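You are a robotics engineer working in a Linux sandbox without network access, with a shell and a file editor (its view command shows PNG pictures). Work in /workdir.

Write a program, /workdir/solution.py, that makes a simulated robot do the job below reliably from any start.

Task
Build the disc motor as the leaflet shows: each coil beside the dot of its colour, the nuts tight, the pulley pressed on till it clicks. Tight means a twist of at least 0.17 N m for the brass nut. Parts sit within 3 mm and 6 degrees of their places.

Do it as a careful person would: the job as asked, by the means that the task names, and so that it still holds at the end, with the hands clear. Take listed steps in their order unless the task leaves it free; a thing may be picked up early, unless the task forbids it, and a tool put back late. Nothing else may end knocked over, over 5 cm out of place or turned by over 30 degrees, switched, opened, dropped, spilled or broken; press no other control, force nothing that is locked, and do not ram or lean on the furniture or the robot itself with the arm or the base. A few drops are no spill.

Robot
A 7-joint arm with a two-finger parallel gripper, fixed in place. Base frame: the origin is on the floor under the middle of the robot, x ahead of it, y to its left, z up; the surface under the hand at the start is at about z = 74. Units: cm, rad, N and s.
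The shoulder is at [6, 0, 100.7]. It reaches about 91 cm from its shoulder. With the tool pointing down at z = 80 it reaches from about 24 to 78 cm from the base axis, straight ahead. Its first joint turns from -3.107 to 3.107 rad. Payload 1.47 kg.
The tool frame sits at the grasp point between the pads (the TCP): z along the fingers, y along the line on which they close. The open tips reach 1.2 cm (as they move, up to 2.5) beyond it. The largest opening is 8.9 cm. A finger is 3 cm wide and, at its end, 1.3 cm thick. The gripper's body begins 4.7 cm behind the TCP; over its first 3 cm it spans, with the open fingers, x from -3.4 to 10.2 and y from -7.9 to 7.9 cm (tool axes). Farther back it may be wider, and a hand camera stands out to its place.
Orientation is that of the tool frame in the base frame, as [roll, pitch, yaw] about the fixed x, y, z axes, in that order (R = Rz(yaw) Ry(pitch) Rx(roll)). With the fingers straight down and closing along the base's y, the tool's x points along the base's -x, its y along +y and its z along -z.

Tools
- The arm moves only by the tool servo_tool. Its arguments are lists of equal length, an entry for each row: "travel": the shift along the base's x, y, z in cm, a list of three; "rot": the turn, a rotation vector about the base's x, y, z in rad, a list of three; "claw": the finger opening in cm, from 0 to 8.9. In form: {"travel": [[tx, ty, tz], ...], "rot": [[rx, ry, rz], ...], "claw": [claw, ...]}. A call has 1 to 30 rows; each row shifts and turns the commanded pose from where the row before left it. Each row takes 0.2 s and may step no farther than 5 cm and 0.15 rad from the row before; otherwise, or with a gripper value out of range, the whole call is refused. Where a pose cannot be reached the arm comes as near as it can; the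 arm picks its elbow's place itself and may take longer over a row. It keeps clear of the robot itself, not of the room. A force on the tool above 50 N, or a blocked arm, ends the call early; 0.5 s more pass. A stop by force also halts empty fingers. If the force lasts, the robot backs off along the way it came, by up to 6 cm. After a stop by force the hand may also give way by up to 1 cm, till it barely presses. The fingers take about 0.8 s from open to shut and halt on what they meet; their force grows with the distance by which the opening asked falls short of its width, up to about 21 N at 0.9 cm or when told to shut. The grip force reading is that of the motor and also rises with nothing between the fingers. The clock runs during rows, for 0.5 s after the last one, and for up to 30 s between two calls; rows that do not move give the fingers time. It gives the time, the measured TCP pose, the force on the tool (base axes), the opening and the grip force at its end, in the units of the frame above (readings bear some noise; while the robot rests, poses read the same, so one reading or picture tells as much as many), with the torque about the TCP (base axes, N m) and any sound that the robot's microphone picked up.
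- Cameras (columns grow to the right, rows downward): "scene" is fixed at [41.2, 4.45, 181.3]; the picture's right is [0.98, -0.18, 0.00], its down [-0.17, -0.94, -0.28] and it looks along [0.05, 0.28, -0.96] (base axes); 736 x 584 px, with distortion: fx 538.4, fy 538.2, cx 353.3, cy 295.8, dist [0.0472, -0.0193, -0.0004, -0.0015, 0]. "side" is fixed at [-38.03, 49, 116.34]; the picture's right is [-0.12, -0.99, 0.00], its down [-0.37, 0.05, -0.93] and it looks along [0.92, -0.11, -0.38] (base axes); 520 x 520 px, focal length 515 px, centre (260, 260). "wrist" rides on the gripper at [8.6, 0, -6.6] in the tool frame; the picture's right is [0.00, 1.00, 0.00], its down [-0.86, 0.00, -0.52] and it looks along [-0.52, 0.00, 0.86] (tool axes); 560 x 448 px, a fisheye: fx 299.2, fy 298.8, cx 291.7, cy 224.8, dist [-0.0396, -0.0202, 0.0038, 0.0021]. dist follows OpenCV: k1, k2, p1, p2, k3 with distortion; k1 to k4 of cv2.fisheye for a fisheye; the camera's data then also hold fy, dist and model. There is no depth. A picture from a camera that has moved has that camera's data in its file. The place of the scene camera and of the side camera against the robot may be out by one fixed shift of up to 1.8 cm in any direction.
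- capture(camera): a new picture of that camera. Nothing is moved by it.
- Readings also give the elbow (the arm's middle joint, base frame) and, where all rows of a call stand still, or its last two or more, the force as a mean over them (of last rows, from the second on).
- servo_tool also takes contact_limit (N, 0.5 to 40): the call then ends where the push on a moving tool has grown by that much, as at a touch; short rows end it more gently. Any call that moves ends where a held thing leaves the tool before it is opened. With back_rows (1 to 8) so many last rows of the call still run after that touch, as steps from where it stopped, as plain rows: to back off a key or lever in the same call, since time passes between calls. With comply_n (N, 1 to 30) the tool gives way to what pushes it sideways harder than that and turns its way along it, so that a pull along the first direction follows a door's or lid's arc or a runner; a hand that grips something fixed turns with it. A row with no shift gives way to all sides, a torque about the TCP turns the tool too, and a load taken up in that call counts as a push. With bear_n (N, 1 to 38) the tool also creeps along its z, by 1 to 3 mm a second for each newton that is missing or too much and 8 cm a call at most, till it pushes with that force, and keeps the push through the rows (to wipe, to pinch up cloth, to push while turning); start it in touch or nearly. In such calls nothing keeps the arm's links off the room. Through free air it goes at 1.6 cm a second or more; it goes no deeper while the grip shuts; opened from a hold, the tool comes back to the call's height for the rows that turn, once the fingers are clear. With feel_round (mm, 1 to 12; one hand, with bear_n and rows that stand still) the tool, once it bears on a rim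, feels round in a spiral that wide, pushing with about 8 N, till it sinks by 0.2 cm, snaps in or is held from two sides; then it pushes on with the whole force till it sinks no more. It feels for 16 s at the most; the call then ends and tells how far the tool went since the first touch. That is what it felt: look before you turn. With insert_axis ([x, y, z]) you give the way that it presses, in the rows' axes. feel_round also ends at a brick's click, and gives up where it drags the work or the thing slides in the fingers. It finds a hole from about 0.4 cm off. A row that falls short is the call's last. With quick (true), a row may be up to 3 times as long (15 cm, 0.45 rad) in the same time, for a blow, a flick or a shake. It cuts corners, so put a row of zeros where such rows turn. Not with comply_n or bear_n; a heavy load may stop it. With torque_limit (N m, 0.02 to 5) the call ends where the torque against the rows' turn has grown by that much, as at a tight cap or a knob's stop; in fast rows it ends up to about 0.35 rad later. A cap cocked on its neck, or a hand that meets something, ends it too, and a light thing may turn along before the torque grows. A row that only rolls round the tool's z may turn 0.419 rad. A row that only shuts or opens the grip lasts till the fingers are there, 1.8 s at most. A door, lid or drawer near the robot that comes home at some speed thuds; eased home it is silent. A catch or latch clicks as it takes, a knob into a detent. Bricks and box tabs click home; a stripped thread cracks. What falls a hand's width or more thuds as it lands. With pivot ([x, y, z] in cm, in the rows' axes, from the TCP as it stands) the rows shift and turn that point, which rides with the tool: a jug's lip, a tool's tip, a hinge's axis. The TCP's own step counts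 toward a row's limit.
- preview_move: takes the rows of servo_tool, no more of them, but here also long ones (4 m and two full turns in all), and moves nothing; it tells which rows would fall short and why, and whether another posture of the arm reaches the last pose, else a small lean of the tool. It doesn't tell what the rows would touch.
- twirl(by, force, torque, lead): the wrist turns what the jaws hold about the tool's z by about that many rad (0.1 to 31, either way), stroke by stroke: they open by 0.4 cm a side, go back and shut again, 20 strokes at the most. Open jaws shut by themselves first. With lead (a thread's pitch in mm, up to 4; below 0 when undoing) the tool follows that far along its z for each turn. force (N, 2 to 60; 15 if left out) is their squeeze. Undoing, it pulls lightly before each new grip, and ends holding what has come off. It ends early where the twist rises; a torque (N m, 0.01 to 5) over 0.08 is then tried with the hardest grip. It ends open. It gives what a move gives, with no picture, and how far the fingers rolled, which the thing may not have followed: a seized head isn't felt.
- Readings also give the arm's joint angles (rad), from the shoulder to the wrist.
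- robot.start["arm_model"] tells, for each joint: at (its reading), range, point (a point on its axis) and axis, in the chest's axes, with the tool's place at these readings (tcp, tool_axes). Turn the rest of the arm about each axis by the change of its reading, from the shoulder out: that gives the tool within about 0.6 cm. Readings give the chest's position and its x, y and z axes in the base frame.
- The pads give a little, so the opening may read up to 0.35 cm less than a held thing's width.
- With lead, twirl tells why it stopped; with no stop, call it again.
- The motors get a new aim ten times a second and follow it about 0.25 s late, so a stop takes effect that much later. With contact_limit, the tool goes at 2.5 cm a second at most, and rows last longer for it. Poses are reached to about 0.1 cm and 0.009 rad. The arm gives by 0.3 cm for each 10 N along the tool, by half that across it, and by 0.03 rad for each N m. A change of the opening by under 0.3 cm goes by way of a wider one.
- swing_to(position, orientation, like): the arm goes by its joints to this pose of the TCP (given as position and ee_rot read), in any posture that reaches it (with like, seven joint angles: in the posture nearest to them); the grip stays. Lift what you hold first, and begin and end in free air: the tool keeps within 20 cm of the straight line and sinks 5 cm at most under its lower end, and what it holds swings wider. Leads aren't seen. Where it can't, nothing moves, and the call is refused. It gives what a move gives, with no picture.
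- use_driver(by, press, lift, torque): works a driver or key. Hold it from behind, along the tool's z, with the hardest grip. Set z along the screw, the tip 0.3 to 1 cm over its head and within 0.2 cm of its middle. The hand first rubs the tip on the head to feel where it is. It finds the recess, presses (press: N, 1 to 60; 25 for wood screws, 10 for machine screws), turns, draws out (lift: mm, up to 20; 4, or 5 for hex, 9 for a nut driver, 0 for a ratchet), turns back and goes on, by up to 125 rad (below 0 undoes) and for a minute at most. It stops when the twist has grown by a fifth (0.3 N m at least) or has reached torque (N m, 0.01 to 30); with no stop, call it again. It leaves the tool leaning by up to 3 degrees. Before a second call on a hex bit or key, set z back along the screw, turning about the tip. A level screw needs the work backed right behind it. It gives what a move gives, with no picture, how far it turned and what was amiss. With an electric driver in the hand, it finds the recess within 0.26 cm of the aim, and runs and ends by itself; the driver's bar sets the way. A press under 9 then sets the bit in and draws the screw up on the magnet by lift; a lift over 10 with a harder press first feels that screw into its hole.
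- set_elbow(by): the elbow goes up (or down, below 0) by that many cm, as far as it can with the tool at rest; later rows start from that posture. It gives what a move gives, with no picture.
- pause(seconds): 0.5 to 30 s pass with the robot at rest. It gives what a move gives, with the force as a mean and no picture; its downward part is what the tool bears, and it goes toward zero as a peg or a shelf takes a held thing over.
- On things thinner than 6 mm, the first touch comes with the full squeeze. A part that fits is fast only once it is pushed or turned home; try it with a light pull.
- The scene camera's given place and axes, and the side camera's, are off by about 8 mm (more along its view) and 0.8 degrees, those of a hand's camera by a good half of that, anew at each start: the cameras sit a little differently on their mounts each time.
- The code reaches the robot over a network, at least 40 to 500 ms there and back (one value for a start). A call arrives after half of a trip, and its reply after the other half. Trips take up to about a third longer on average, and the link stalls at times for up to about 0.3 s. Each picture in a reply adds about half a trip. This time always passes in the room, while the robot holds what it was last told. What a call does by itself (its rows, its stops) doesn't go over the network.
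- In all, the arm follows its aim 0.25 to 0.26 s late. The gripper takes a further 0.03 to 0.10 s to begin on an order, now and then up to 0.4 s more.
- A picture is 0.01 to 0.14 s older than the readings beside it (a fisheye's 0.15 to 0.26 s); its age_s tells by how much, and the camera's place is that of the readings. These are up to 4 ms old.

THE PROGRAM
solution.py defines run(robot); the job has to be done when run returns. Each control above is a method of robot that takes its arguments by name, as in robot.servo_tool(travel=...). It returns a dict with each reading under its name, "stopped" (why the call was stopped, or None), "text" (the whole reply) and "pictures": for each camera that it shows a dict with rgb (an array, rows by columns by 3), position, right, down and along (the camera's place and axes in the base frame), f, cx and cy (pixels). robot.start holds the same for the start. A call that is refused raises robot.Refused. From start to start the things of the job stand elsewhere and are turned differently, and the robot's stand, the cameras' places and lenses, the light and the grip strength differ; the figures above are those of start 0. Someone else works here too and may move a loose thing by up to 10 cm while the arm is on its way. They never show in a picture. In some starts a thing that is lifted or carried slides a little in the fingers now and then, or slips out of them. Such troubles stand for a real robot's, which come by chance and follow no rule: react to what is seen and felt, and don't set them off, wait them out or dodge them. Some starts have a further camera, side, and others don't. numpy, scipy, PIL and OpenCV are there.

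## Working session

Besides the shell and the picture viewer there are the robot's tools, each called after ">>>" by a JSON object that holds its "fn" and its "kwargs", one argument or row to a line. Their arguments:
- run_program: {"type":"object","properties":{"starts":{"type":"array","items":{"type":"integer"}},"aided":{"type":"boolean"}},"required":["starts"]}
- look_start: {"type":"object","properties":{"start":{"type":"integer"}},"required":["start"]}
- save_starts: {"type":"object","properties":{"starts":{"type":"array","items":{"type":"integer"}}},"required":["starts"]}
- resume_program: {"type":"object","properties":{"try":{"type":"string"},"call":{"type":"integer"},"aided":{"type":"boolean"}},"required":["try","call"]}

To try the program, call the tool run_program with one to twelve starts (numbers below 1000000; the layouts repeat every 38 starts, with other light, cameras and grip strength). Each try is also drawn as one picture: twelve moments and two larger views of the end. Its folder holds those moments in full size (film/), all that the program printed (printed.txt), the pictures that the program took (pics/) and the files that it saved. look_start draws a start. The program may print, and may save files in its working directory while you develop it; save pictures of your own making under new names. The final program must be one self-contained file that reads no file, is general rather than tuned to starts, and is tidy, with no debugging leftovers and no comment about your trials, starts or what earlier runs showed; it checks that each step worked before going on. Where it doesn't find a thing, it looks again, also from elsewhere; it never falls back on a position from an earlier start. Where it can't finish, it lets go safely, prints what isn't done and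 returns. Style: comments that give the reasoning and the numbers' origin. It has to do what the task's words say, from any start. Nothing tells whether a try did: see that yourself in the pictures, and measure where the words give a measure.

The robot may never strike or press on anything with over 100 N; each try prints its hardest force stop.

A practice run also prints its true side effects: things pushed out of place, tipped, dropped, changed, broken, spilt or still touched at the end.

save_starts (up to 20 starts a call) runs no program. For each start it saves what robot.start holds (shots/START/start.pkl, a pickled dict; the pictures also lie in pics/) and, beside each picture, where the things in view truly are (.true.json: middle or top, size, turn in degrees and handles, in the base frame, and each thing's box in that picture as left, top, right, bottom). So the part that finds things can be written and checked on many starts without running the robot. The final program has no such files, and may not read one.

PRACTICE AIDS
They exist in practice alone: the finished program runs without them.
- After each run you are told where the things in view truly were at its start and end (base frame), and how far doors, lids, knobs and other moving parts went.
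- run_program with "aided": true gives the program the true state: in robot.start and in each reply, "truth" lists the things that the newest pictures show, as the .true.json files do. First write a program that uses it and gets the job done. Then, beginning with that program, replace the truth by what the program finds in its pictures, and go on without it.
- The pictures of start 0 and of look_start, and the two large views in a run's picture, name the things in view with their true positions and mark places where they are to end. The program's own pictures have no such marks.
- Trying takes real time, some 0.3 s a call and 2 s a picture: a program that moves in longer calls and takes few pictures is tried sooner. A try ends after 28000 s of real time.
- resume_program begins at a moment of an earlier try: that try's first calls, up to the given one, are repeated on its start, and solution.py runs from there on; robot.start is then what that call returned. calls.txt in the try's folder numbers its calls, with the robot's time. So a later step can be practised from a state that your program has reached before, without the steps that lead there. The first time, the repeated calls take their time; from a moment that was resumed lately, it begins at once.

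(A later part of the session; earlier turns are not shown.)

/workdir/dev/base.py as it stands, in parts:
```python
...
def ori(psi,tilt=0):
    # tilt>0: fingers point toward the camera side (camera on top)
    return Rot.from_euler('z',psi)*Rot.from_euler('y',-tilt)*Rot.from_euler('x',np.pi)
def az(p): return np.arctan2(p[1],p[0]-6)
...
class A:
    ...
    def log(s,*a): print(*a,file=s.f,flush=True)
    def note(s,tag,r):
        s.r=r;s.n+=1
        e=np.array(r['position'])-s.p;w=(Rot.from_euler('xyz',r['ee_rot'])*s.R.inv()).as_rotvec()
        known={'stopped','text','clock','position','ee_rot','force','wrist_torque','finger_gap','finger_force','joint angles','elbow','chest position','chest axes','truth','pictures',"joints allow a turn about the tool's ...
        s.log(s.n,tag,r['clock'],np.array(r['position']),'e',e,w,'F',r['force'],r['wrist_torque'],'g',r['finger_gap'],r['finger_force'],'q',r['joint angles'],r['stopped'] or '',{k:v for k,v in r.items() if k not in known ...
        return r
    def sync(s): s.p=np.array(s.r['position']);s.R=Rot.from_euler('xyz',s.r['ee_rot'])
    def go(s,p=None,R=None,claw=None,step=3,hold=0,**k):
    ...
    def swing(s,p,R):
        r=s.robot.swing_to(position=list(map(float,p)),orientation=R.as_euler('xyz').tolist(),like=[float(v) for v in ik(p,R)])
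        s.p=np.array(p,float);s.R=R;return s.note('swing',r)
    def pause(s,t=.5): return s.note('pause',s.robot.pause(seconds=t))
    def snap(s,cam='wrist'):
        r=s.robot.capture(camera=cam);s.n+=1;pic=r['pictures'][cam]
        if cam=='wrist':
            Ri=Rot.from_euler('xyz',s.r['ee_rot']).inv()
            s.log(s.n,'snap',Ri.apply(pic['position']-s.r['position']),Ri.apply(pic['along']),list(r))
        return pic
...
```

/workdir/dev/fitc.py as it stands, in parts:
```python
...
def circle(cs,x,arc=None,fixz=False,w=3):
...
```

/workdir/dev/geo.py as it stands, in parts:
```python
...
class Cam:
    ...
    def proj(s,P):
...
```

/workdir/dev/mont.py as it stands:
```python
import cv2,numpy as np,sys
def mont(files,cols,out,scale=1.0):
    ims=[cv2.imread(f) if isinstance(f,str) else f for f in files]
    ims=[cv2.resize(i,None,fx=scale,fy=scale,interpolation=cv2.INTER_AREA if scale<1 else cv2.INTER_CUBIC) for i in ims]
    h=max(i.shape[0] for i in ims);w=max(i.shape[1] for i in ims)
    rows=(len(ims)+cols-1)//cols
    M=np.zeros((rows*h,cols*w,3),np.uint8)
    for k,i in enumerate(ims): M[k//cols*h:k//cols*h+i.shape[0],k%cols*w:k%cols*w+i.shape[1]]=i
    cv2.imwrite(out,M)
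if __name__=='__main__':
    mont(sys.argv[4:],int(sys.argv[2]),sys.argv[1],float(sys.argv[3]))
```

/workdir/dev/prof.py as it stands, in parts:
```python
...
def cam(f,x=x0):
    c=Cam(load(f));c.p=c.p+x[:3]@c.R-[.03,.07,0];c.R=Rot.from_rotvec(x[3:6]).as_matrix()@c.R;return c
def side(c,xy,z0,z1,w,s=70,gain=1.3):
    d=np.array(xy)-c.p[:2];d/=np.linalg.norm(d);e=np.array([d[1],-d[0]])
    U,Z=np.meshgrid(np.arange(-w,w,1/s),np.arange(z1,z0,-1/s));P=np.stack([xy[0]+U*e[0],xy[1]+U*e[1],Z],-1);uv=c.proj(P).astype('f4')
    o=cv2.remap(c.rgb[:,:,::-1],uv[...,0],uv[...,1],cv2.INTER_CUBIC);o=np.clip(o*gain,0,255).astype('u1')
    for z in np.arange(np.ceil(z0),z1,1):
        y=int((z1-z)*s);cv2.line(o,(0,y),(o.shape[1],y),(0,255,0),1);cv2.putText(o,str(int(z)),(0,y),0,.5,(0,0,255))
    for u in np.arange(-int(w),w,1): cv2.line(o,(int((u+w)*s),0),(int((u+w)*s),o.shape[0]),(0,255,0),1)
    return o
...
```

View /workdir/v/a.png

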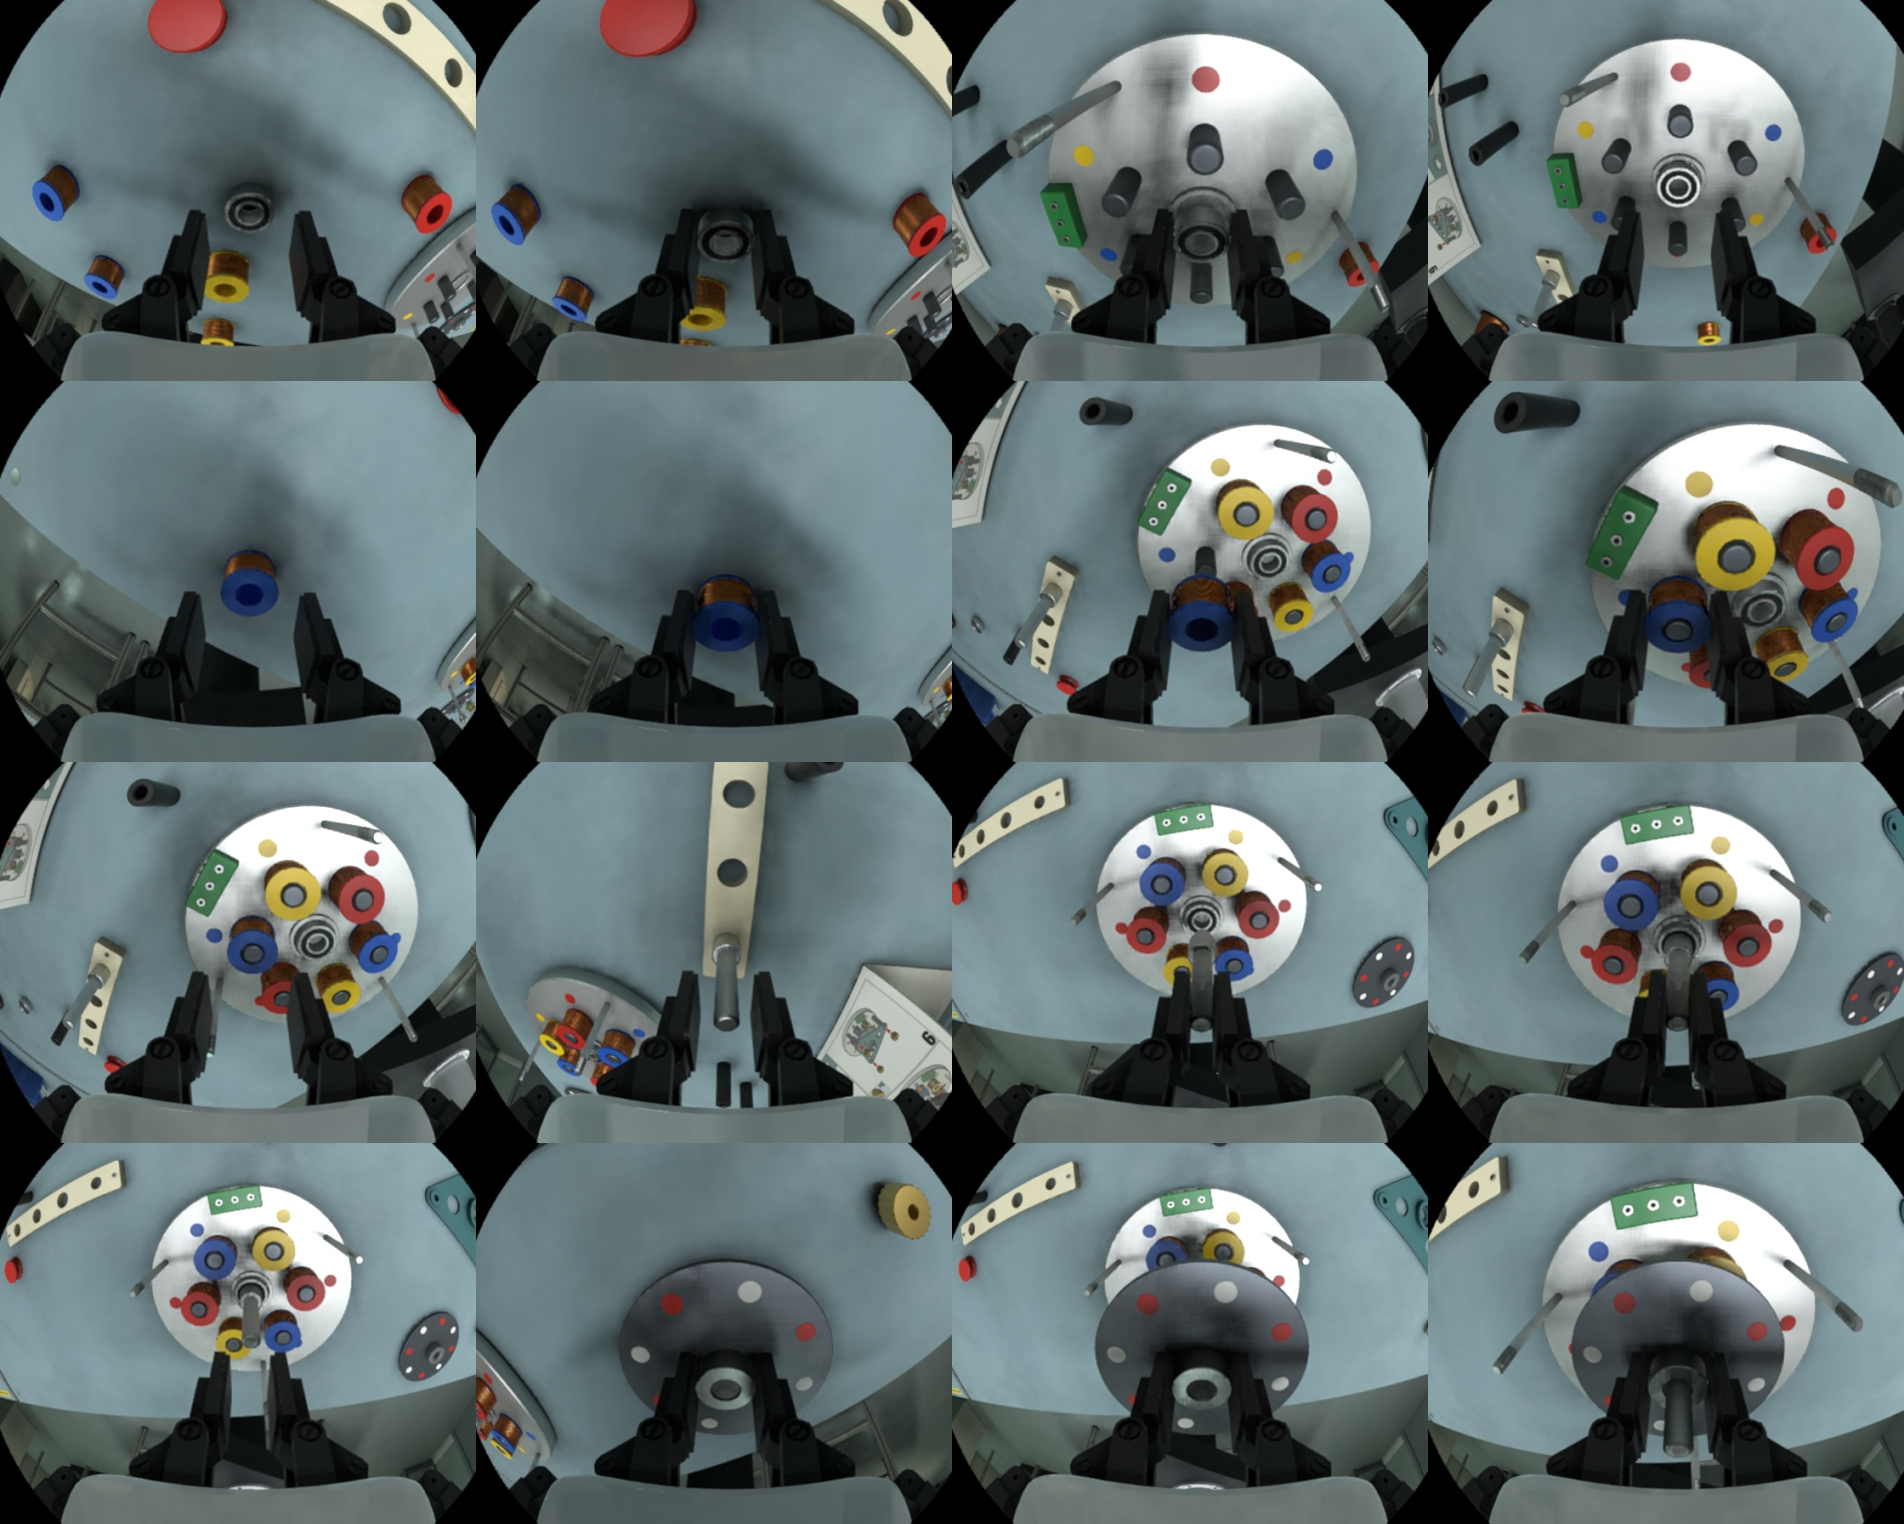

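```bash
cd /workdir; cat >> dev/base.py <<'E'
def tip(g): return 1.2+np.sqrt(5.5**2-(g/2-.9)**2)-4.204
def near(psi,p,sym=np.pi): return az(p)+((psi-az(p)+sym/2)%sym-sym/2)
class B(A):
    def settle(a,p,R):
        a.go(p,R,step=1.5)
        for i in range(2):
            e=np.array(p)-a.r['position']
            if np.linalg.norm(e)<.06: break
            a.go(a.p+e*.8)
    def over(a,xy,z,psi,claw=None,safe=92,tilt=0):
        if a.p[2]<safe: a.go(np.r_[a.p[:2],safe])
        a.swing(np.r_[xy,max(safe,z)],ori(psi,tilt));a.go(np.r_[xy,z],claw=claw)
    def pick(a,name,xy,d,h,top,psi):
        a.log('PICK',name)
        a.over(xy,74+top+5,psi,d+1.4);a.snap()
        a.settle(np.r_[xy,74+h+tip(d)],ori(psi))
        a.go(claw=0);e=np.r_[xy,74]-a.r['position']
        a.go(a.p+[0,0,4],hold=1);a.snap();a.held=Rot.from_euler('z',-psi).apply(e)
        return -e[2]
    def put(a,name,xy,H,zent,zend,psi,d,lim=8,opn=True):
        a.log('PUT',name,'entry',zent+H,'end',zend+H)
        o=Rot.from_euler('z',psi).apply([a.held[0],0,0])[:2];xy=xy-o
        a.over(xy,zent+H+1.5,psi,safe=max(92,zent+H+3));a.settle(np.r_[xy,zent+H+.4],ori(psi));a.snap()
        r=a.go(a.p+[0,0,zend-zent-.4-.4],step=.3,contact_limit=lim)
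        if a.r['position'][2]>zend+H+.25 and opn:
            a.snap();r=a.go(hold=2,bear_n=10,feel_round=4);a.log(r['text']);a.sync();a.snap()
        if opn:
            a.go(claw=d+.7);a.go(a.p+[0,0,5],hold=1);a.snap()
E
cat dev/base.py > solution.py; cat >> solution.py <<'E'
def run(robot):
    a=B(robot);t0=time.time();a.claw=3.5
    c=np.array([43.38,30.115]);Y=np.radians(137.95)
    S=lambda r,t:c+r*np.array([np.cos(Y+np.radians(t)),np.sin(Y+np.radians(t))])
    a.swing([43,30,95],ori(az(c)));a.snap()
    for d in [.05]*4+[-.05]*4+[.2,.2,-.2,-.2,0]: a.go(a.p+[d,0,0])
    for d in [.003]*3+[-.003]*3: a.go(R=Rot.from_rotvec([0,d,d])*a.R)
    a.R=ori(az(c))
    for p,t in [((55.3,37.9),90),((60.8,36.8),210),((37.3,59.5),330)]:
        H=a.pick('sleeve',p,1.6,3.2,5.2,az(p)+(2.2 if t!=330 else 1.5));a.put('sleeve',S(8,t),H,83,75.8,near(Y+np.radians(t+90),c),1.6)
    p=(69.78,16.6);psi=az(p);H=a.pick('plate',p,4,.55,1.3,psi)
    a.put('plate',c,H,84.2,81,near(psi+Y+np.pi/2-np.radians(13),c,2*np.pi/3),4)
    p=np.array([39.7,70.2]);R=ori(az(p),.35);a.log('TILT')
    def at(xy,R): return np.r_[xy,74.2]-.8*np.array([np.cos(az(xy)),np.sin(az(xy)),0])-R.apply([-1.5,0,tip(2.8)])
    q=at(p,R);a.over(q[:2],q[2]+5,az(p),4.2,tilt=.35);a.snap();a.settle(q,R);a.snap();a.go(claw=0);a.go(a.p+[0,0,4]);a.snap()
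    p=np.array([22,45]);R=ori(az(p),.35);q=at(p,R);a.over(q[:2],q[2]+1,az(p),tilt=.35,safe=86);a.go(a.p-[0,0,1.3],step=.3,contact_limit=4);a.go(claw=4.2);a.go(a.p+[0,0,5]);a.snap()
    H=a.pick('bearing',p,2.8,.7,1.2,az(p));a.put('bearing',c,H,84.2,81.7,az(c),2.8)
    a.snap('side')
    a.log(time.time()-t0)
E
```

```text
(no output)
```

>>> {"fn": "resume_program", "kwargs": {
  "try": "runs/005_start0",
  "call": 345
}}

```text
start 0: the program ran to its end; ended at 534 s after 145 calls; force stops 0; side effects: none; picture: runs/006_start0/film.png
truly, at the start (base frame, cm): stator plate middle [43.4, 30.1, 78.5], turned 138.0 degrees; red pole coil middle [30.1, 24.2, 75.2], turned 144.0 degrees; yellow pole coil middle [17.2, 34.6, 75.2], turned -85.0 degrees; blue pole coil middle [13.8, 53.8, 75.2], turned 131.0 degrees; red pole coil middle [36.9, 43.8, 75.2], turned -67.0 degrees; yellow pole coil middle [22.2, 43.1, 75.2], turned -129.0 degrees; blue pole coil middle [11.7, 45.5, 75.2], turned -49.0 degrees; ball bearing middle [25.7, 47.6, 74.6], turned -57.0 degrees; ball bearing middle [39.7, 70.2, 74.6], turned 21.0 degrees; motor shaft middle [43.3, 48.6, 78.2], turned -45.0 degrees; rotor disc middle [52.8, 6.4, 75.0], turned -50.0 degrees; spacer sleeve middle [60.8, 36.8, 76.6], turned 150.0 degrees; spacer sleeve middle [55.3, 37.9, 76.6], turned -70.0 degrees; spacer sleeve middle [37.3, 59.5, 76.6], turned 110.0 degrees; bearing plate middle [68.4, 18.0, 74.6], turned 43.0 degrees; brass nut middle [62.6, 0.0, 75.0], turned -31.0 degrees
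truly, at the end (base frame, cm): stator plate middle [43.4, 30.1, 78.5], turned 138.0 degrees; red pole coil middle [40.1, 33.0, 77.0], turned 150.0 degrees; yellow pole coil middle [39.2, 28.7, 77.0], turned -57.0 degrees; blue pole coil middle [42.4, 25.8, 77.0], turned 34.0 degrees; red pole coil middle [46.7, 27.2, 77.0], turned -74.0 degrees; yellow pole coil middle [47.5, 31.4, 77.0], turned -89.0 degrees; blue pole coil middle [44.4, 34.4, 77.0], turned -145.0 degrees; ball bearing middle [43.4, 30.1, 82.0], turned -7.0 degrees; motor shaft middle [43.4, 30.1, 80.0], turned -145.0 degrees; rotor disc middle [43.4, 30.1, 79.6], turned -19.0 degrees; spacer sleeve middle [51.3, 28.5, 78.4], turned 68.0 degrees; spacer sleeve middle [38.0, 24.1, 78.4], turned 84.0 degrees; spacer sleeve middle [41.0, 37.7, 78.4], turned -21.0 degrees; bearing plate middle [42.7, 32.1, 81.7], turned 18.0 degrees; brass nut middle [62.6, 0.0, 75.0], turned -31.0 degrees; brass nut middle [68.8, -6.1, 75.0], turned 118.0 degrees
```

```bash
cd /workdir; cat > dev/lg.sh <<'E'
d=${1:-$(ls -d runs/* | tail -1)}
sed -e 's/ q \[[^]]*\]//' -e "s/{'mean force': \(.*\)}/m\1/" -e 's/: the force on the tool changed by as much as was asked.*//' $d/log.txt | grep -vE "snap|^(clock|position|ee_rot|wrist_torque|finger_|joint|elbow|chest|force)" | tr -s ' ' | cut -c1-${W:-220}
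E
bash dev/lg.sh > /tmp/l.txt; head -20 /tmp/l.txt | cut -c1-85; grep -E -A1 -B1 "PUT|stopped|TILT|felt|sank" /tmp/l.txt | tail -n +1 | grep -v -- "^--"; tail -1 /tmp/l.txt
```

```text
1 swing 364.1 [43. 30.01 95.08] e [0. 0.01 0.08] [ 0.004 -0.004 -0.001] F [0.1, -0.2,
3 go 365.1 [43.01 29.99 95.04] e [-0.04 -0.01 0.04] [ 0.003 -0.003 -0.001] F [0.0, 0.
4 go 366.0 [43.16 30.05 95.03] e [0.06 0.05 0.03] [ 0.003 -0.003 -0.001] F [0.3, 0.0,
5 go 366.8 [43.15 30.05 95.03] e [0. 0.05 0.03] [ 0.003 -0.003 -0.001] F [-0.1, 0.1, 
6 go 367.6 [43.25 30.13 95.02] e [0.05 0.13 0.02] [ 0.003 -0.003 -0.001] F [0.5, -0.8
7 go 368.5 [43.16 30.05 95.04] e [0.01 0.05 0.04] [ 0.003 -0.003 -0.001] F [-0.4, -0.
8 go 369.3 [43.16 30.05 95.02] e [0.06 0.05 0.02] [ 0.003 -0.003 -0.001] F [-0.6, 0.3
9 go 370.1 [42.98 30.09 95.01] e [-0.07 0.09 0.01] [ 0.003 -0.003 -0.001] F [-0.3, 0.
10 go 371.0 [42.98 29.96 95.02] e [-0.02 -0.04 0.02] [ 0.003 -0.003 -0.001] F [0.3, -
11 go 371.8 [43.22 30.03 95.04] e [0.02 0.03 0.04] [ 0.003 -0.003 -0.001] F [-0.5, 0.
12 go 372.6 [43.39 29.98 95.01] e [-0.01 -0.02 0.01] [ 0.003 -0.003 -0.001] F [0.4, -
13 go 373.4 [43.27 30.02 94.96] e [ 0.07 0.02 -0.04] [ 0.003 -0.003 -0.001] F [0.8, -
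14 go 374.3 [43.02 30.03 94.93] e [ 0.02 0.03 -0.07] [ 0.003 -0.003 -0.001] F [-0.1, 
15 go 375.1 [43.03 30.01 94.91] e [ 0.03 0.01 -0.09] [ 0.003 -0.003 -0.001] F [0.3, -
16 go 376.0 [43.03 30.01 94.91] e [ 0.03 0.01 -0.09] [ 0.003 -0.006 -0.004] F [-0.3, 
17 go 376.8 [43.05 30.01 94.92] e [ 0.05 0.01 -0.08] [ 0.004 -0. 0.001] F [0.0, -0.5,
18 go 377.6 [43.04 30.01 94.91] e [ 0.04 0.01 -0.09] [ 0.004 -0.003 -0.002] F [0.3, 0
19 go 378.4 [43.04 30.01 94.92] e [ 0.04 0.01 -0.08] [ 0.004 -0. 0.001] F [-0.4, -1.1
20 go 379.3 [43.04 30.01 94.92] e [ 0.04 0.01 -0.08] [0.004 0.003 0.004] F [-0.1, 0.8
21 go 380.1 [43.03 30.03 95.03] e [0.03 0.03 0.03] [ 0.002 -0.003 -0.001] F [0.7, 0.3
28 go 389.4 [55.13 37.82 83.57] e [-0.098 -0.032 -0.153] [-0.003 0.001 -0.001] F [0.0, 0.6, 0.0] [0.01, -0.04, 0.01] g 1.58 21.0 
PUT sleeve entry 88.67 end 81.47
30 go 390.9 [55.27 37.86 91.88] e [ 0.042 0.008 -0.12 ] [-0.003 0.003 -0.003] F [0.5, 0.5, -0.8] [0.03, -0.02, 0.03] g 1.58 21.0 
34 go 398.3 [38.06 24.13 89.08] e [0.091 0.055 0.026] [ 0.001 -0.001 0.005] F [0.2, -0.8, -0.3] [-0.02, 0.01, 0.07] g 1.58 21.2 
36 go 404.6 [38.03 24.09 81.45] e [0.061 0.015 0.396] [-0. 0. 0.005] F [-0.7, 1.4, 0.6] [0.02, 0.01, 0.01] g 1.58 20.6 stopped in row 27
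37 go 405.6 [38.01 24. 81.47] e [-0.02 -0.09 0.02] [ 0. 0. -0.002] F [-0.3, 0.1, -0.3] [0.03, 0.01, 0.06] g 2.27 0.0 m[-0.17, 0.07, 0.12]
48 go 420.2 [60.78 36.68 83.72] e [ 0.06 -0.056 0.001] [-0.004 -0.001 -0. ] F [-0.8, 0.6, -0.3] [0.01, -0.04, -0.01] g 1.58 21.1 
PUT sleeve entry 88.69 end 81.49
50 go 421.7 [60.72 36.61 91.83] e [ 0. -0.126 -0.17 ] [-0.004 -0.001 -0. ] F [-0.3, -0.9, 0.0] [-0.04, -0.03, 0.01] g 1.58 20.7 
55 go 427.4 [51.33 28.48 89.03] e [ 0.015 -0.029 0.036] [-0. -0.002 0.005] F [-1.0, 0.2, 0.2] [0.01, 0.01, -0.01] g 1.58 21.3 
57 go 433.6 [51.28 28.53 81.5 ] e [-0.035 0.021 0.506] [-0. -0.002 0.005] F [-0.4, -0.9, 0.4] [-0.01, -0.02, 0.04] g 1.58 20.9 stopped in row 27
58 go 434.6 [51.4 28.62 81.49] e [ 0.12 0.09 -0.01] [ 0. 0. -0.009] F [0.4, 0.9, -0.2] [0.01, -0.04, 0.01] g 2.29 0.2 m[-0.21, 0.05, 0.03]
69 go 445.8 [37.28 59.29 83.64] e [-0.036 -0.186 -0.015] [-0.003 0.002 -0.002] F [0.4, 1.1, -1.1] [0.01, 0.01, 0.02] g 1.55 21.0 
PUT sleeve entry 88.65 end 81.45
71 go 447.4 [37.56 59.25 91.95] e [ 0.244 -0.226 -0.05 ] [-0.003 0.002 -0.002] F [-0.1, 0.7, 0.0] [0.05, 0.0, 0.01] g 1.55 21.1 
76 go 453.9 [41.02 37.83 89.02] e [-0.027 0.103 -0.014] [-0. -0. 0.003] F [0.0, 0.7, 0.8] [0.01, 0.0, 0.0] g 1.55 20.5 
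78 go 460.4 [41.1 37.69 81.43] e [ 0.053 -0.037 0.396] [-0. -0. 0.003] F [-0.7, 0.7, -0.1] [-0.01, -0.01, 0.02] g 1.55 20.6 stopped in row 27
79 go 461.5 [41.09 37.67 81.43] e [-0.01 -0.02 0. ] [0. 0. 0.] F [-0.2, 1.4, 0.2] [-0.02, -0.01, -0.02] g 2.29 0.1 m[-0.12, 0.13, -0.06]
90 go 473.3 [69.81 16.8 80.94] e [0.086 0.072 0.061] [-0. -0. -0.002] F [0.8, 0.4, -0.3] [0.01, 0.0, -0.02] g 4.01 20.6 
PUT plate entry 87.11 end 83.91
92 go 475.0 [69.6 16.71 91.82] e [-0.124 -0.018 -0.18 ] [-0.001 0.002 -0.002] F [-0.4, -0.4, -1.1] [-0.02, 0.01, 0.01] g 4.01 20.3 
97 go 480.4 [43.31 30.16 87.63] e [-0.018 -0.073 0.168] [ 0.002 0.002 -0. ] F [-0.6, 0.5, -1.4] [-0.02, 0.0, -0.03] g 4.01 20.9 
99 go 483.9 [43.46 30.22 84.5 ] e [ 0.132 -0.013 1.038] [0. 0.004 0.002] F [-0.4, -1.4, -0.5] [-0.02, -0.01, -0.16] g 4.01 20.8 stopped in row 13
101 go 488.1 [43.4 30.17 83.82] e [-0.06 -0.05 -0.68] [-0.002 -0.007 0.005] F [-0.4, -0.6, 0.8] [0.04, 0.06, 0.01] g 4.01 20.9 stopped in row 3: it sank and bears again, or is held from two sides; the commanded pose is n
mean force: [-0.88, -1.55, 5.57]
the tool went since the first touch: [-0.05, -0.04, -0.68]
stopped in row 3: it sank and bears again, or is held from two sides; the commanded pose is now the measured one
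103 go 489.3 [43.4 30.17 83.81] e [ 0. 0. -0.01] [0. 0. 0.] F [0.0, -0.2, -0.4] [0.03, 0.01, -0.01] g 4.66 0.0 m[0.37, -0.03, -0.09]
104 go 490.6 [43.44 30.09 88.86] e [ 0.04 -0.08 0.04] [ 0.002 -0. 0. ] F [0.2, -0.1, -0.2] [0.01, 0.0, -0.01] g 4.66 0.0 
TILT
106 go 491.8 [43.46 30.22 91.95] e [ 0.06 0.05 -0.05] [ 0.002 -0.002 0.002] F [-0.6, -0.1, 0.1] [-0.01, 0.03, 0.06] g 4.66 0.1 
119 go 506.5 [22.09 44.64 78.14] e [ 0.17 -0.135 0.102] [ 0.001 -0.001 -0.002] F [-0.4, -0.8, -0.2] [0.02, -0.05, -0.02] g 2.72 20.8 
120 go 508.5 [22.04 44.69 77.01] e [ 0.12 -0.085 0.272] [ 0.001 -0.001 -0.002] F [-0.7, -0.1, 0.0] [0.0, -0.04, 0.02] g 2.72 20.4 stopped in row 5
121 go 509.8 [22.04 44.69 77.01] e [0. 0. 0.] [0. 0. 0.] F [-0.4, 0.8, 0.2] [-0.01, 0.02, -0.01] g 4.15 0.0 m[-0.02, 0.0, 0.24]
132 go 521.1 [22.01 45.05 81.2 ] e [ 0.002 -0.11 -0.01 ] [-0. -0.001 0.001] F [-0.7, 0.7, -0.4] [-0.01, 0.01, 0.01] g 2.67 21.0 
PUT bearing entry 87.36 end 84.86
134 go 522.8 [22.1 45.01 92.12] e [ 0.092 -0.15 0.12 ] [-0.002 0. 0.001] F [0.0, 0.1, -0.3] [0.02, 0.02, -0.03] g 2.67 20.6 
139 go 527.7 [43.34 30.12 87.72] e [0.052 0.03 0.096] [-0. -0. -0.003] F [-0.4, 0.3, 0.3] [0.03, -0.02, 0.0] g 2.67 21.2 
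141 go 531.0 [43.39 30.14 84.81] e [0.102 0.05 0.486] [-0. -0. -0.003] F [0.9, 0.8, 0.0] [0.02, -0.03, 0.0] g 2.67 21.1 stopped in row 11
142 go 532.0 [43.25 30.05 84.8 ] e [-0.14 -0.09 -0.01] [0. 0. 0.] F [0.7, 0.5, -0.8] [-0.05, 0.0, 0.01] g 3.56 0.1 m[0.0, 0.16, -0.13]
290.4862742424011
```

```bash
cd /workdir; tail -1 runs/006_start0/calls.txt; cat dev/base.py > solution.py; cat >> solution.py <<'E'
def run(robot):
    a=B(robot);t0=time.time();a.claw=3.5
    c=np.array([43.39,30.115]);Y=np.radians(137.95)
    S=lambda r,t:c+r*np.array([np.cos(Y+np.radians(t)),np.sin(Y+np.radians(t))])
    a.swing([43,30,95],ori(az(c)));a.snap()
    p=(62.6,0);H=a.pick('nut',p,2.5,.9,2,az(p));a.put('nut',S(8,90),H,83,82.2,az(c),2.5,lim=4,opn=False);a.snap()
    for i in range(5):
        r=robot.twirl(by=12.6,lead=1.0,torque=.22);a.note('twirl',r);a.log(r['text']);a.snap()
        if r['stopped']: break
    a.sync();a.claw=3.5;a.go(a.p+[0,0,5]);a.snap();a.snap('side')
    p=(26.4,58);H=a.pick('pulley',p,3.2,.6,2,az(p));a.put('pulley',c,H,84.2,82.6,az(c),3.2,lim=8,opn=False);a.snap()
    for lim in (15,25):
        r=a.go(a.p-[0,0,1.5],step=.15,contact_limit=lim);a.log(r['text']);a.pause();a.snap()
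    a.go(claw=4);a.go(a.p+[0,0,5]);a.snap();a.snap('side')
    a.log(time.time()-t0)
E
```

```text
490 533.6 s capture
```

>>> {"fn": "resume_program", "kwargs": {
  "try": "runs/006_start0",
  "call": 490
}}

```text
start 0: the program ran to its end; ended at 751 s after 60 calls; force stops 0; side effects: none; picture: runs/007_start0/film.png
truly, at the start (base frame, cm): stator plate middle [43.4, 30.1, 78.5], turned 138.0 degrees; red pole coil middle [30.1, 24.2, 75.2], turned 144.0 degrees; yellow pole coil middle [17.2, 34.6, 75.2], turned -85.0 degrees; blue pole coil middle [13.8, 53.8, 75.2], turned 131.0 degrees; red pole coil middle [36.9, 43.8, 75.2], turned -67.0 degrees; yellow pole coil middle [22.2, 43.1, 75.2], turned -129.0 degrees; blue pole coil middle [11.7, 45.5, 75.2], turned -49.0 degrees; ball bearing middle [25.7, 47.6, 74.6], turned -57.0 degrees; ball bearing middle [39.7, 70.2, 74.6], turned 21.0 degrees; motor shaft middle [43.3, 48.6, 78.2], turned -45.0 degrees; rotor disc middle [52.8, 6.4, 75.0], turned -50.0 degrees; spacer sleeve middle [60.8, 36.8, 76.6], turned 150.0 degrees; spacer sleeve middle [55.3, 37.9, 76.6], turned -70.0 degrees; spacer sleeve middle [37.3, 59.5, 76.6], turned 110.0 degrees; bearing plate middle [68.4, 18.0, 74.6], turned 43.0 degrees; brass nut middle [62.6, 0.0, 75.0], turned -31.0 degrees
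truly, at the end (base frame, cm): stator plate middle [43.4, 30.1, 78.5], turned 138.0 degrees; red pole coil middle [40.1, 33.0, 77.0], turned 150.0 degrees; yellow pole coil middle [39.1, 28.7, 77.0], turned -57.0 degrees; blue pole coil middle [42.4, 25.8, 77.0], turned 34.0 degrees; red pole coil middle [46.7, 27.2, 77.0], turned -74.0 degrees; yellow pole coil middle [47.5, 31.4, 77.0], turned -89.0 degrees; blue pole coil middle [44.4, 34.4, 77.0], turned -144.0 degrees; ball bearing middle [43.5, 30.1, 82.0], turned -8.0 degrees; rotor disc middle [43.4, 30.1, 79.6], turned -19.0 degrees; spacer sleeve middle [51.3, 28.4, 78.4], turned 59.0 degrees; spacer sleeve middle [38.0, 24.1, 78.4], turned 84.0 degrees; spacer sleeve middle [41.0, 37.7, 78.4], turned -21.0 degrees; bearing plate middle [42.8, 32.0, 81.6], turned 18.0 degrees; brass nut middle [38.0, 24.2, 82.7], turned -12.0 degrees; brass nut middle [68.8, -6.1, 75.0], turned 118.0 degrees; brass nut middle [69.4, -12.5, 75.0], turned -58.0 degrees
```

```bash
cd /workdir; W=300 bash dev/lg.sh | tail -n +10
```

```text
PUT nut entry 86.34 end 85.54
12 go 546.7 [62.59 -0.13 91.86] e [-0.058 -0.106 -0.14 ] [0.001 0.002 0.003] F [0.3, 0.1, -1.9] [0.0, -0.04, 0.02] g 2.49 20.5 
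13 swing 548.3 [37.97 24.29 91.95] e [-0.085 0.097 -0.05 ] [ 0.001 0.001 -0.004] F [-0.1, -1.2, 0.4] [-0.01, 0.02, 0.03] g 2.49 21.3 
14 go 549.4 [38.01 24.19 87.68] e [-0.045 -0.003 -0.16 ] [ 0.001 0.001 -0.003] F [-1.0, -0.3, -0.5] [0.0, 0.02, -0.03] g 2.49 21.2 
15 go 550.3 [38. 24.13 86.74] e [-0.055 -0.063 -0. ] [ 0.001 0.001 -0.004] F [-0.5, -0.1, -1.0] [0.07, 0.01, 0.02] g 2.49 20.7 
16 go 551.1 [38.14 24.25 86.7 ] e [ 0.041 0.006 -0.04 ] [ 0.001 0.001 -0.004] F [0.0, 0.6, -0.3] [0.0, -0.01, -0.05] g 2.49 20.9 
17 go 552.0 [38.01 24.26 86.69] e [-0.021 0.061 -0.082] [ 0.001 0.001 -0.004] F [-0.1, 0.4, -0.4] [0.01, 0.0, 0.0] g 2.49 20.7 
19 go 553.9 [38.05 24.15 85.67] e [ 0.019 -0.049 0.498] [ 0.001 0.001 -0.004] F [-1.4, 0.1, -0.3] [-0.01, 0.04, 0.03] g 2.49 20.5 stopped in row 6
21 twirl 603.7 [38.04 24.16 85.46] e [-0.01 0.01 -0.21] [-0.007 -0. -0.028] F [-1.1, 0.7, 0.1] [-0.03, -0.01, -0.02] g 3.79 0.1 m[-0.1, 0.04, 0.03], 'fingers rolled': 12.601, 'strokes': 6
mean force: [-0.1, 0.04, 0.03]
fingers rolled: 12.601
strokes: 6
23 twirl 653.2 [38.09 24.19 85.29] e [ 0.04 0.04 -0.38] [-0.003 -0.013 -0.061] F [0.0, -0.1, 0.3] [0.0, 0.04, 0.04] g 3.79 0.1 m[-0.04, 0.22, 0.06], 'fingers rolled': 12.601, 'strokes': 6
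mean force: [-0.04, 0.22, 0.06]
fingers rolled: 12.601
strokes: 6
25 twirl 703.5 [37.96 24.16 85.11] e [-0.09 0.01 -0.56] [-0.01 -0.027 -0.095] F [0.5, -0.6, 0.0] [-0.01, -0.01, 0.01] g 3.84 0.0 m[-0.1, 0.0, 0.19], 'fingers rolled': 12.601, 'strokes': 6
mean force: [-0.1, 0.0, 0.19]
fingers rolled: 12.601
strokes: 6
27 twirl 716.4 [37.93 24.16 85.1 ] e [-0.12 0.01 -0.57] [ 0.001 -0.026 -0.62 ] F [-0.3, 0.6, -0.5] [0.01, 0.01, -0.04] g 3.89 0.0 the twist at the wrist rose to the torque asked for m[-0.05, 0.02, 0.16], 'fingers rolled': 0.384, 'strokes': 2
mean force: [-0.05, 0.02, 0.16]
fingers rolled: 0.384
strokes: 2
stopped: the twist at the wrist rose to the torque asked for
29 go 717.6 [37.88 24.27 89.95] e [-0.05 0.11 -0.15] [0.001 0. 0. ] F [0.4, 0.4, -0.5] [0.03, -0.03, 0.03] g 3.49 0.0 
PICK pulley
32 go 718.8 [37.79 24.22 91.86] e [-0.14 0.06 -0.14] [ 0.001 -0.002 0. ] F [0.1, 0.6, -0.5] [-0.01, 0.0, -0.01] g 3.49 0.0 
33 swing 721.5 [26.52 57.96 91.99] e [ 0.12 -0.04 -0.01] [-0.002 0.002 0.001] F [1.1, -0.3, -0.8] [0.0, -0.02, -0.02] g 3.49 0.1 
34 go 723.7 [26.53 58.13 80.83] e [ 0.13 0.13 -0.17] [-0.002 0.004 0.001] F [0.0, 0.0, 0.3] [0.0, -0.03, -0.01] g 4.54 0.0 
36 go 725.2 [26.46 58.13 76.98] e [ 0.06 0.13 -0.071] [-0.002 0.004 0.001] F [0.0, -0.4, -0.9] [0.02, -0.01, 0.02] g 4.54 0.0 
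37 go 726.1 [26.45 57.94 77.11] e [0.098 0.044 0.002] [-0.002 0.004 0.001] F [0.8, 0.3, -0.3] [0.0, -0.01, -0.03] g 4.54 0.1 
38 go 726.9 [26.36 57.96 77.03] e [ 0.048 0.016 -0.031] [-0.002 0.004 0.001] F [-1.2, -0.3, 0.2] [-0.03, 0.04, -0.02] g 4.54 0.0 
39 go 728.1 [26.35 57.99 77.14] e [0.038 0.046 0.079] [-0.001 0.004 0.001] F [0.1, 0.8, 1.9] [-0.01, 0.01, -0.04] g 3.33 20.5 m[-0.05, 0.17, 0.93]
40 go 729.4 [26.35 57.88 81.01] e [ 0.038 -0.064 -0.051] [-0.002 0.004 0.001] F [0.4, -0.1, -0.6] [-0.04, -0.02, 0.0] g 3.33 20.6 
PUT pulley entry 87.34 end 85.74
42 go 731.0 [26.56 58.07 91.93] e [ 0.248 0.126 -0.07 ] [-0.004 0.003 0.001] F [-0.3, 0.5, -0.8] [0.03, -0.03, 0.0] g 3.33 20.5 
43 swing 733.2 [43.41 30.19 91.9 ] e [ 0.04 0.091 -0.1 ] [-0.001 0.003 -0.002] F [0.5, -0.6, 0.3] [0.04, -0.01, -0.03] g 3.33 20.8 
44 go 734.3 [43.35 30.06 88.67] e [-0.02 -0.039 -0.17 ] [-0.001 0.003 -0.002] F [0.7, -0.1, 0.4] [0.01, 0.04, 0.03] g 3.33 21.0 
45 go 735.1 [43.38 30.09 87.64] e [ 0.01 -0.009 -0.1 ] [-0. 0.003 -0.002] F [0.7, 0.5, 0.6] [0.01, -0.05, 0.04] g 3.33 20.2 
46 go 736.1 [43.35 30.17 87.76] e [-0.012 0.064 -0.06 ] [-0. 0.003 -0.002] F [0.3, -0.6, 0.4] [-0.02, 0.0, -0.03] g 3.33 20.9 
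47 go 737.0 [43.37 30.11 87.65] e [-0.007 0.061 -0.154] [-0.001 0.003 -0.002] F [0.0, -0.3, 0.6] [-0.01, 0.02, 0.0] g 3.33 21.2 
49 go 739.0 [43.52 30.21 87.12] e [0.143 0.161 1.716] [ 0.002 -0.001 -0.003] F [0.5, -0.9, -0.5] [0.0, 0.03, 0.03] g 3.33 20.8 stopped in row 6
51 go 741.8 [43.37 30.09 86.16] e [-0.15 -0.12 0.54] [0. 0. 0.] F [-5.9, -6.4, 11.4] [-0.1, 0.11, 0.03] g 3.33 21.4 
52 pause 742.9 [43.37 30.1 86.08] e [-0.15 -0.11 0.46] [ 0.001 -0.002 -0.001] F [-4.6, -4.9, 10.3] [-0.03, 0.06, 0.0] g 3.33 21.1 m[-4.68, -5.35, 10.34]
54 go 745.7 [43.57 30.21 85.36] e [0.05 0. 1.24] [ 0.009 -0.008 0. ] F [-6.9, -5.4, 21.3] [-0.05, 0.07, 0.01] g 3.33 20.9 
55 pause 746.8 [43.59 30.22 85.29] e [0.07 0.01 1.17] [ 0.009 -0.008 0. ] F [-4.6, -5.1, 20.3] [-0.04, 0.03, 0.02] g 3.33 20.7 m[-5.53, -5.43, 20.62]
57 go 749.0 [43.54 30.19 85.34] e [ 0.02 -0.02 1.22] [ 0.009 -0.008 0. ] F [0.3, 0.2, 0.3] [0.0, 0.0, 0.0] g 4.05 0.1 m[-0.22, 0.11, 0.07]
58 go 750.2 [43.28 30.15 88.89] e [-0.24 -0.06 -0.23] [0.001 0.002 0. ] F [0.0, -0.8, 1.0] [0.0, -0.01, 0.0] g 4.05 0.0 
558.0250079631805
```

```bash
cd /workdir; ls runs/007_start0/pics/*.png | xargs -n1 basename | tr '\n' ' '; f=($(ls runs/007_start0/pics/*wrist.png)); g=($(ls runs/006_start0/pics/*wrist.png)); n=${#f[@]}; echo ${#g[@]}; python3 dev/mont.py v/a.png 4 0.85 ${g[4]} ${g[15]} ${g[16]} ${g[17]} ${g[20]} ${g[21]} ${f[3]} ${f[5]} ${f[9]} ${f[10]} ${f[n-6]} ${f[n-5]} ${f[n-4]} ${f[n-3]} ${f[n-2]} ${f[n-1]}; grep -i -E "click|sound" runs/007_start0/log.txt
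```

```text
540_side.png 542_wrist.png 545_wrist.png 551_wrist.png 558_wrist.png 560_wrist.png 563_wrist.png 566_wrist.png 569_wrist.png 571_wrist.png 573_wrist.png 574_side.png 578_wrist.png 584_wrist.png 591_wrist.png 593_wrist.png 597_wrist.png 600_wrist.png 603_wrist.png 604_side.png 28
```

View /workdir/v/a.png

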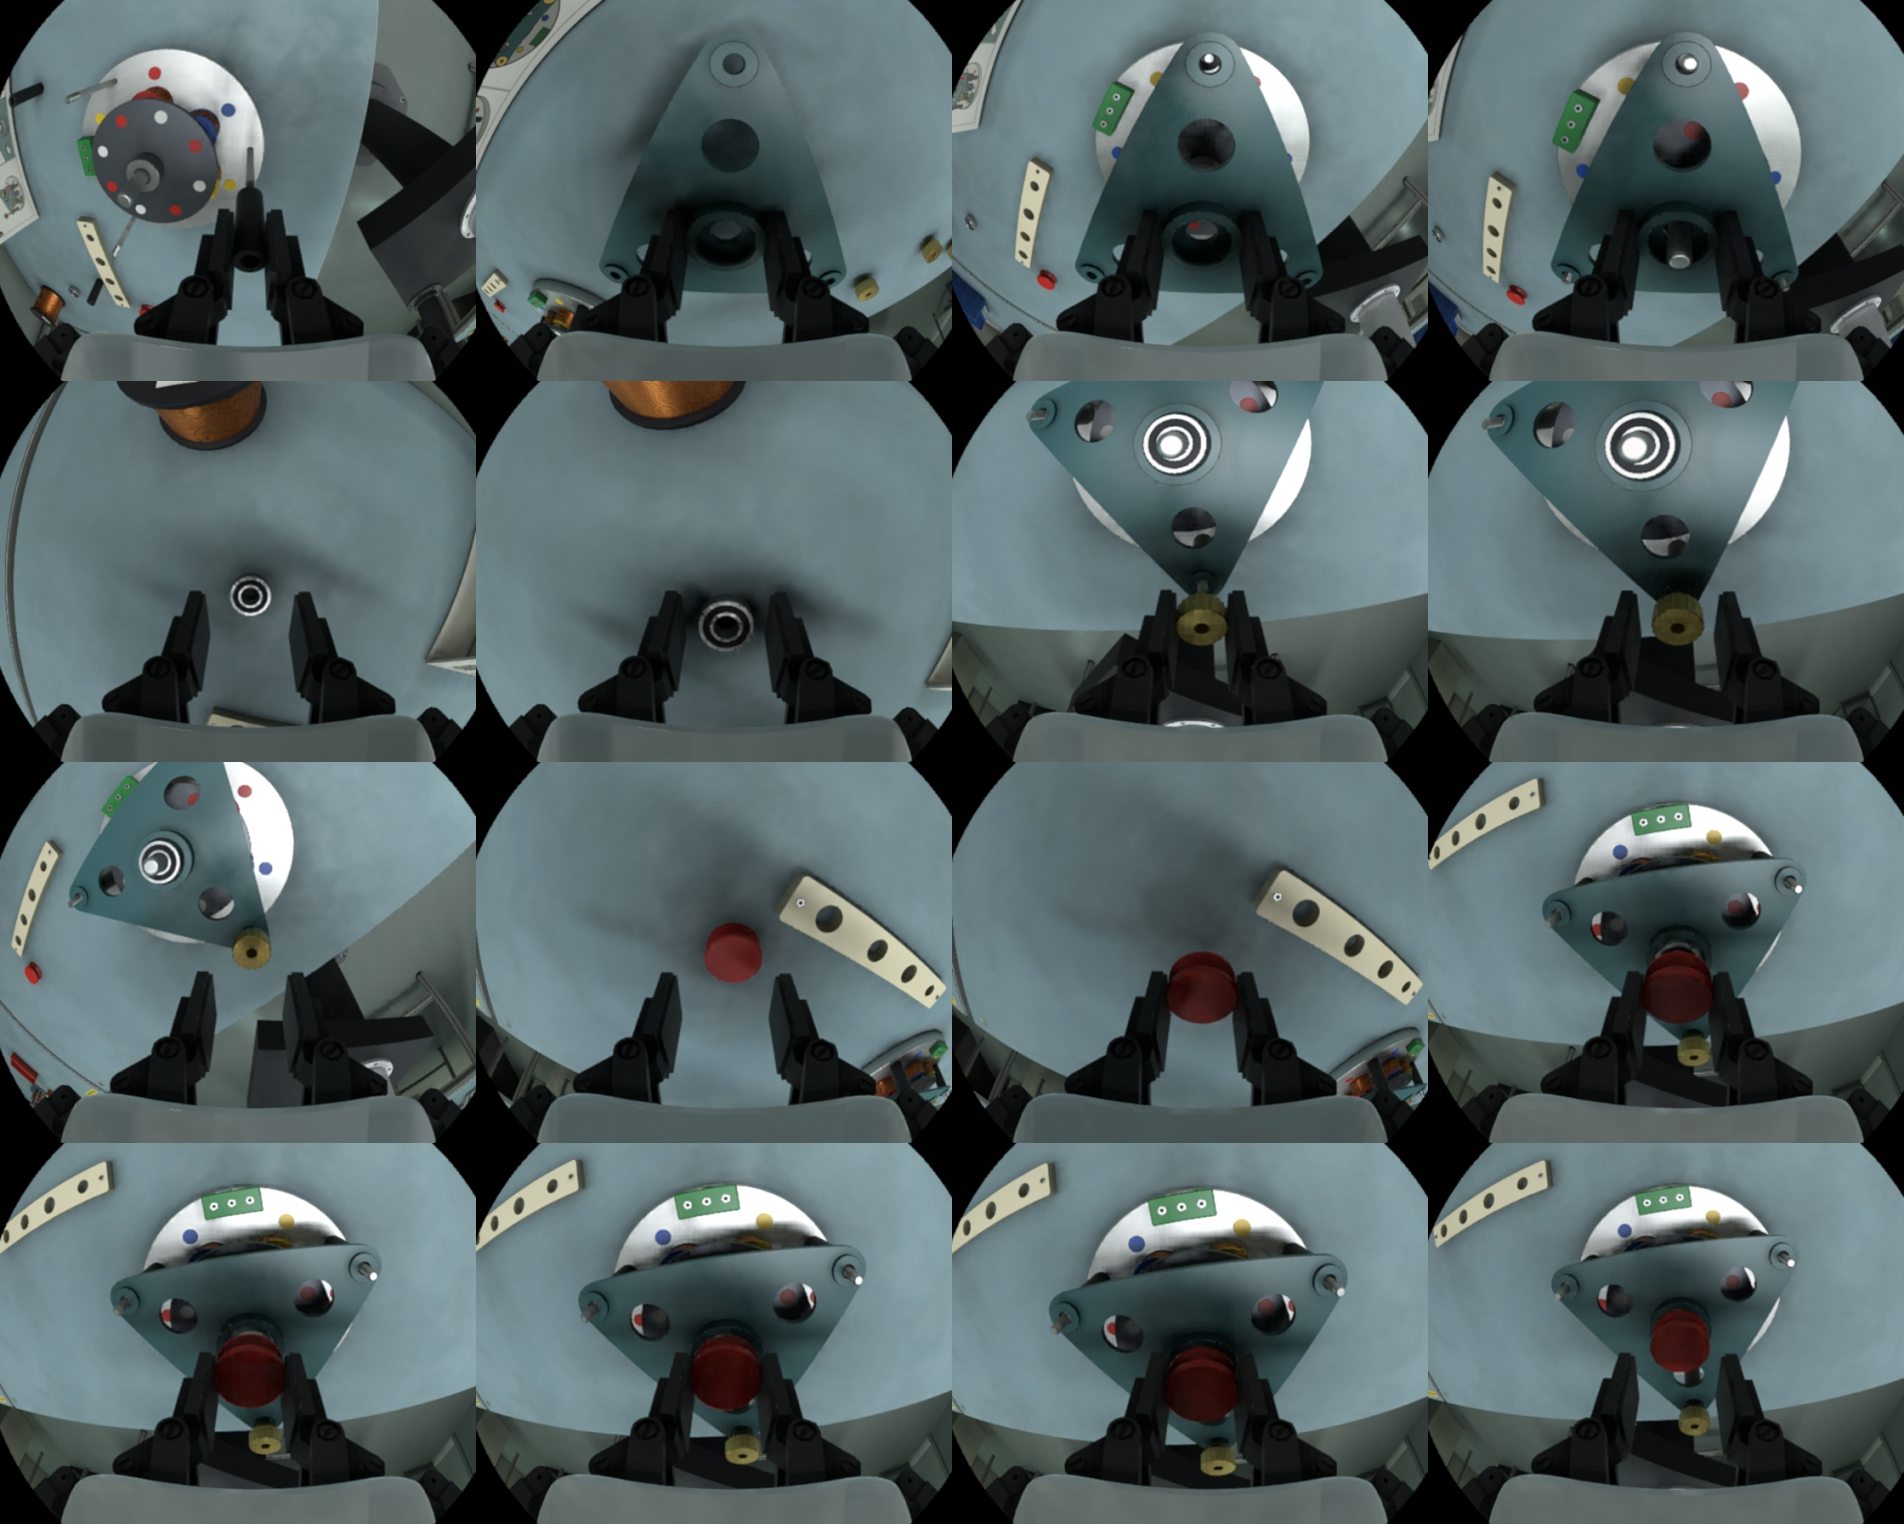

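```bash
cd /workdir; cat > dev/t.py <<'E'
import sys; sys.path.insert(0,'dev')
from fitc import *
D='runs/004_start0/pics/%s_wrist.png';D7='runs/007_start0/pics/%s_wrist.png';D5=sorted(__import__('glob').glob('runs/005_start0/pics/*wrist.png'))
cs=[cam(D%'086'),cam(D7%'578'),cam(D5[1]),cam(D%'003')]
def red(c,g):
    im=c.rgb.astype('f4');m=((im[...,0]>1.6*im[...,1])&(im[...,0]>50)).astype('u1');n,l,st,ce=cv2.connectedComponentsWithStats(m)
    u=c.proj(g);i=np.linalg.norm(ce[1:]-u,axis=1).argmin()+1;return ce[i]
A=[];b=[]
for c in cs:
    v=c.ray(red(c,[26.4,58,75]))[0];M=np.eye(3)-np.outer(v,v);A.append(M);b.append(M@c.p)
p=np.linalg.lstsq(np.vstack(A),np.concatenate(b),rcond=None)[0];print(p)
for z in (75.4,75.7,76): print(circle(cs[:3],[*p[:2],z,1.7],(-1.3,1.3),w=4))
print(circle(cs[:3],[*p[:2],74.1,1.7],(np.pi-1.2,np.pi+1.2),w=4))
ims=[side(c,p[:2],72,78.5,2.3,gain=1.8) for c in cs[:2]]+[side(cam(D7%'603'),(43.4,30.1),80,87,2.3,gain=2),side(cam(D7%'573'),(38.03,24.15),79,86,2.3,gain=2),side(cam(D7%'545'),(62.6,0),72,78.5,2.3,gain=2)]
mont(ims,5,'v/a.png',1.1)
E
python3 dev/t.py
```

```text
[26.903 58.06  74.73 ]
(array([26.979, 58.163, 75.523,  1.648]), np.float64(0.1619160179347119))
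(array([26.978, 58.162, 75.532,  1.642]), np.float64(0.17991484860617044))
(array([26.867, 57.851, 76.86 ,  1.1  ]), np.float64(0.0))
(array([26.986, 58.176, 73.97 ,  1.703]), np.float64(0.1979347039209863))
```

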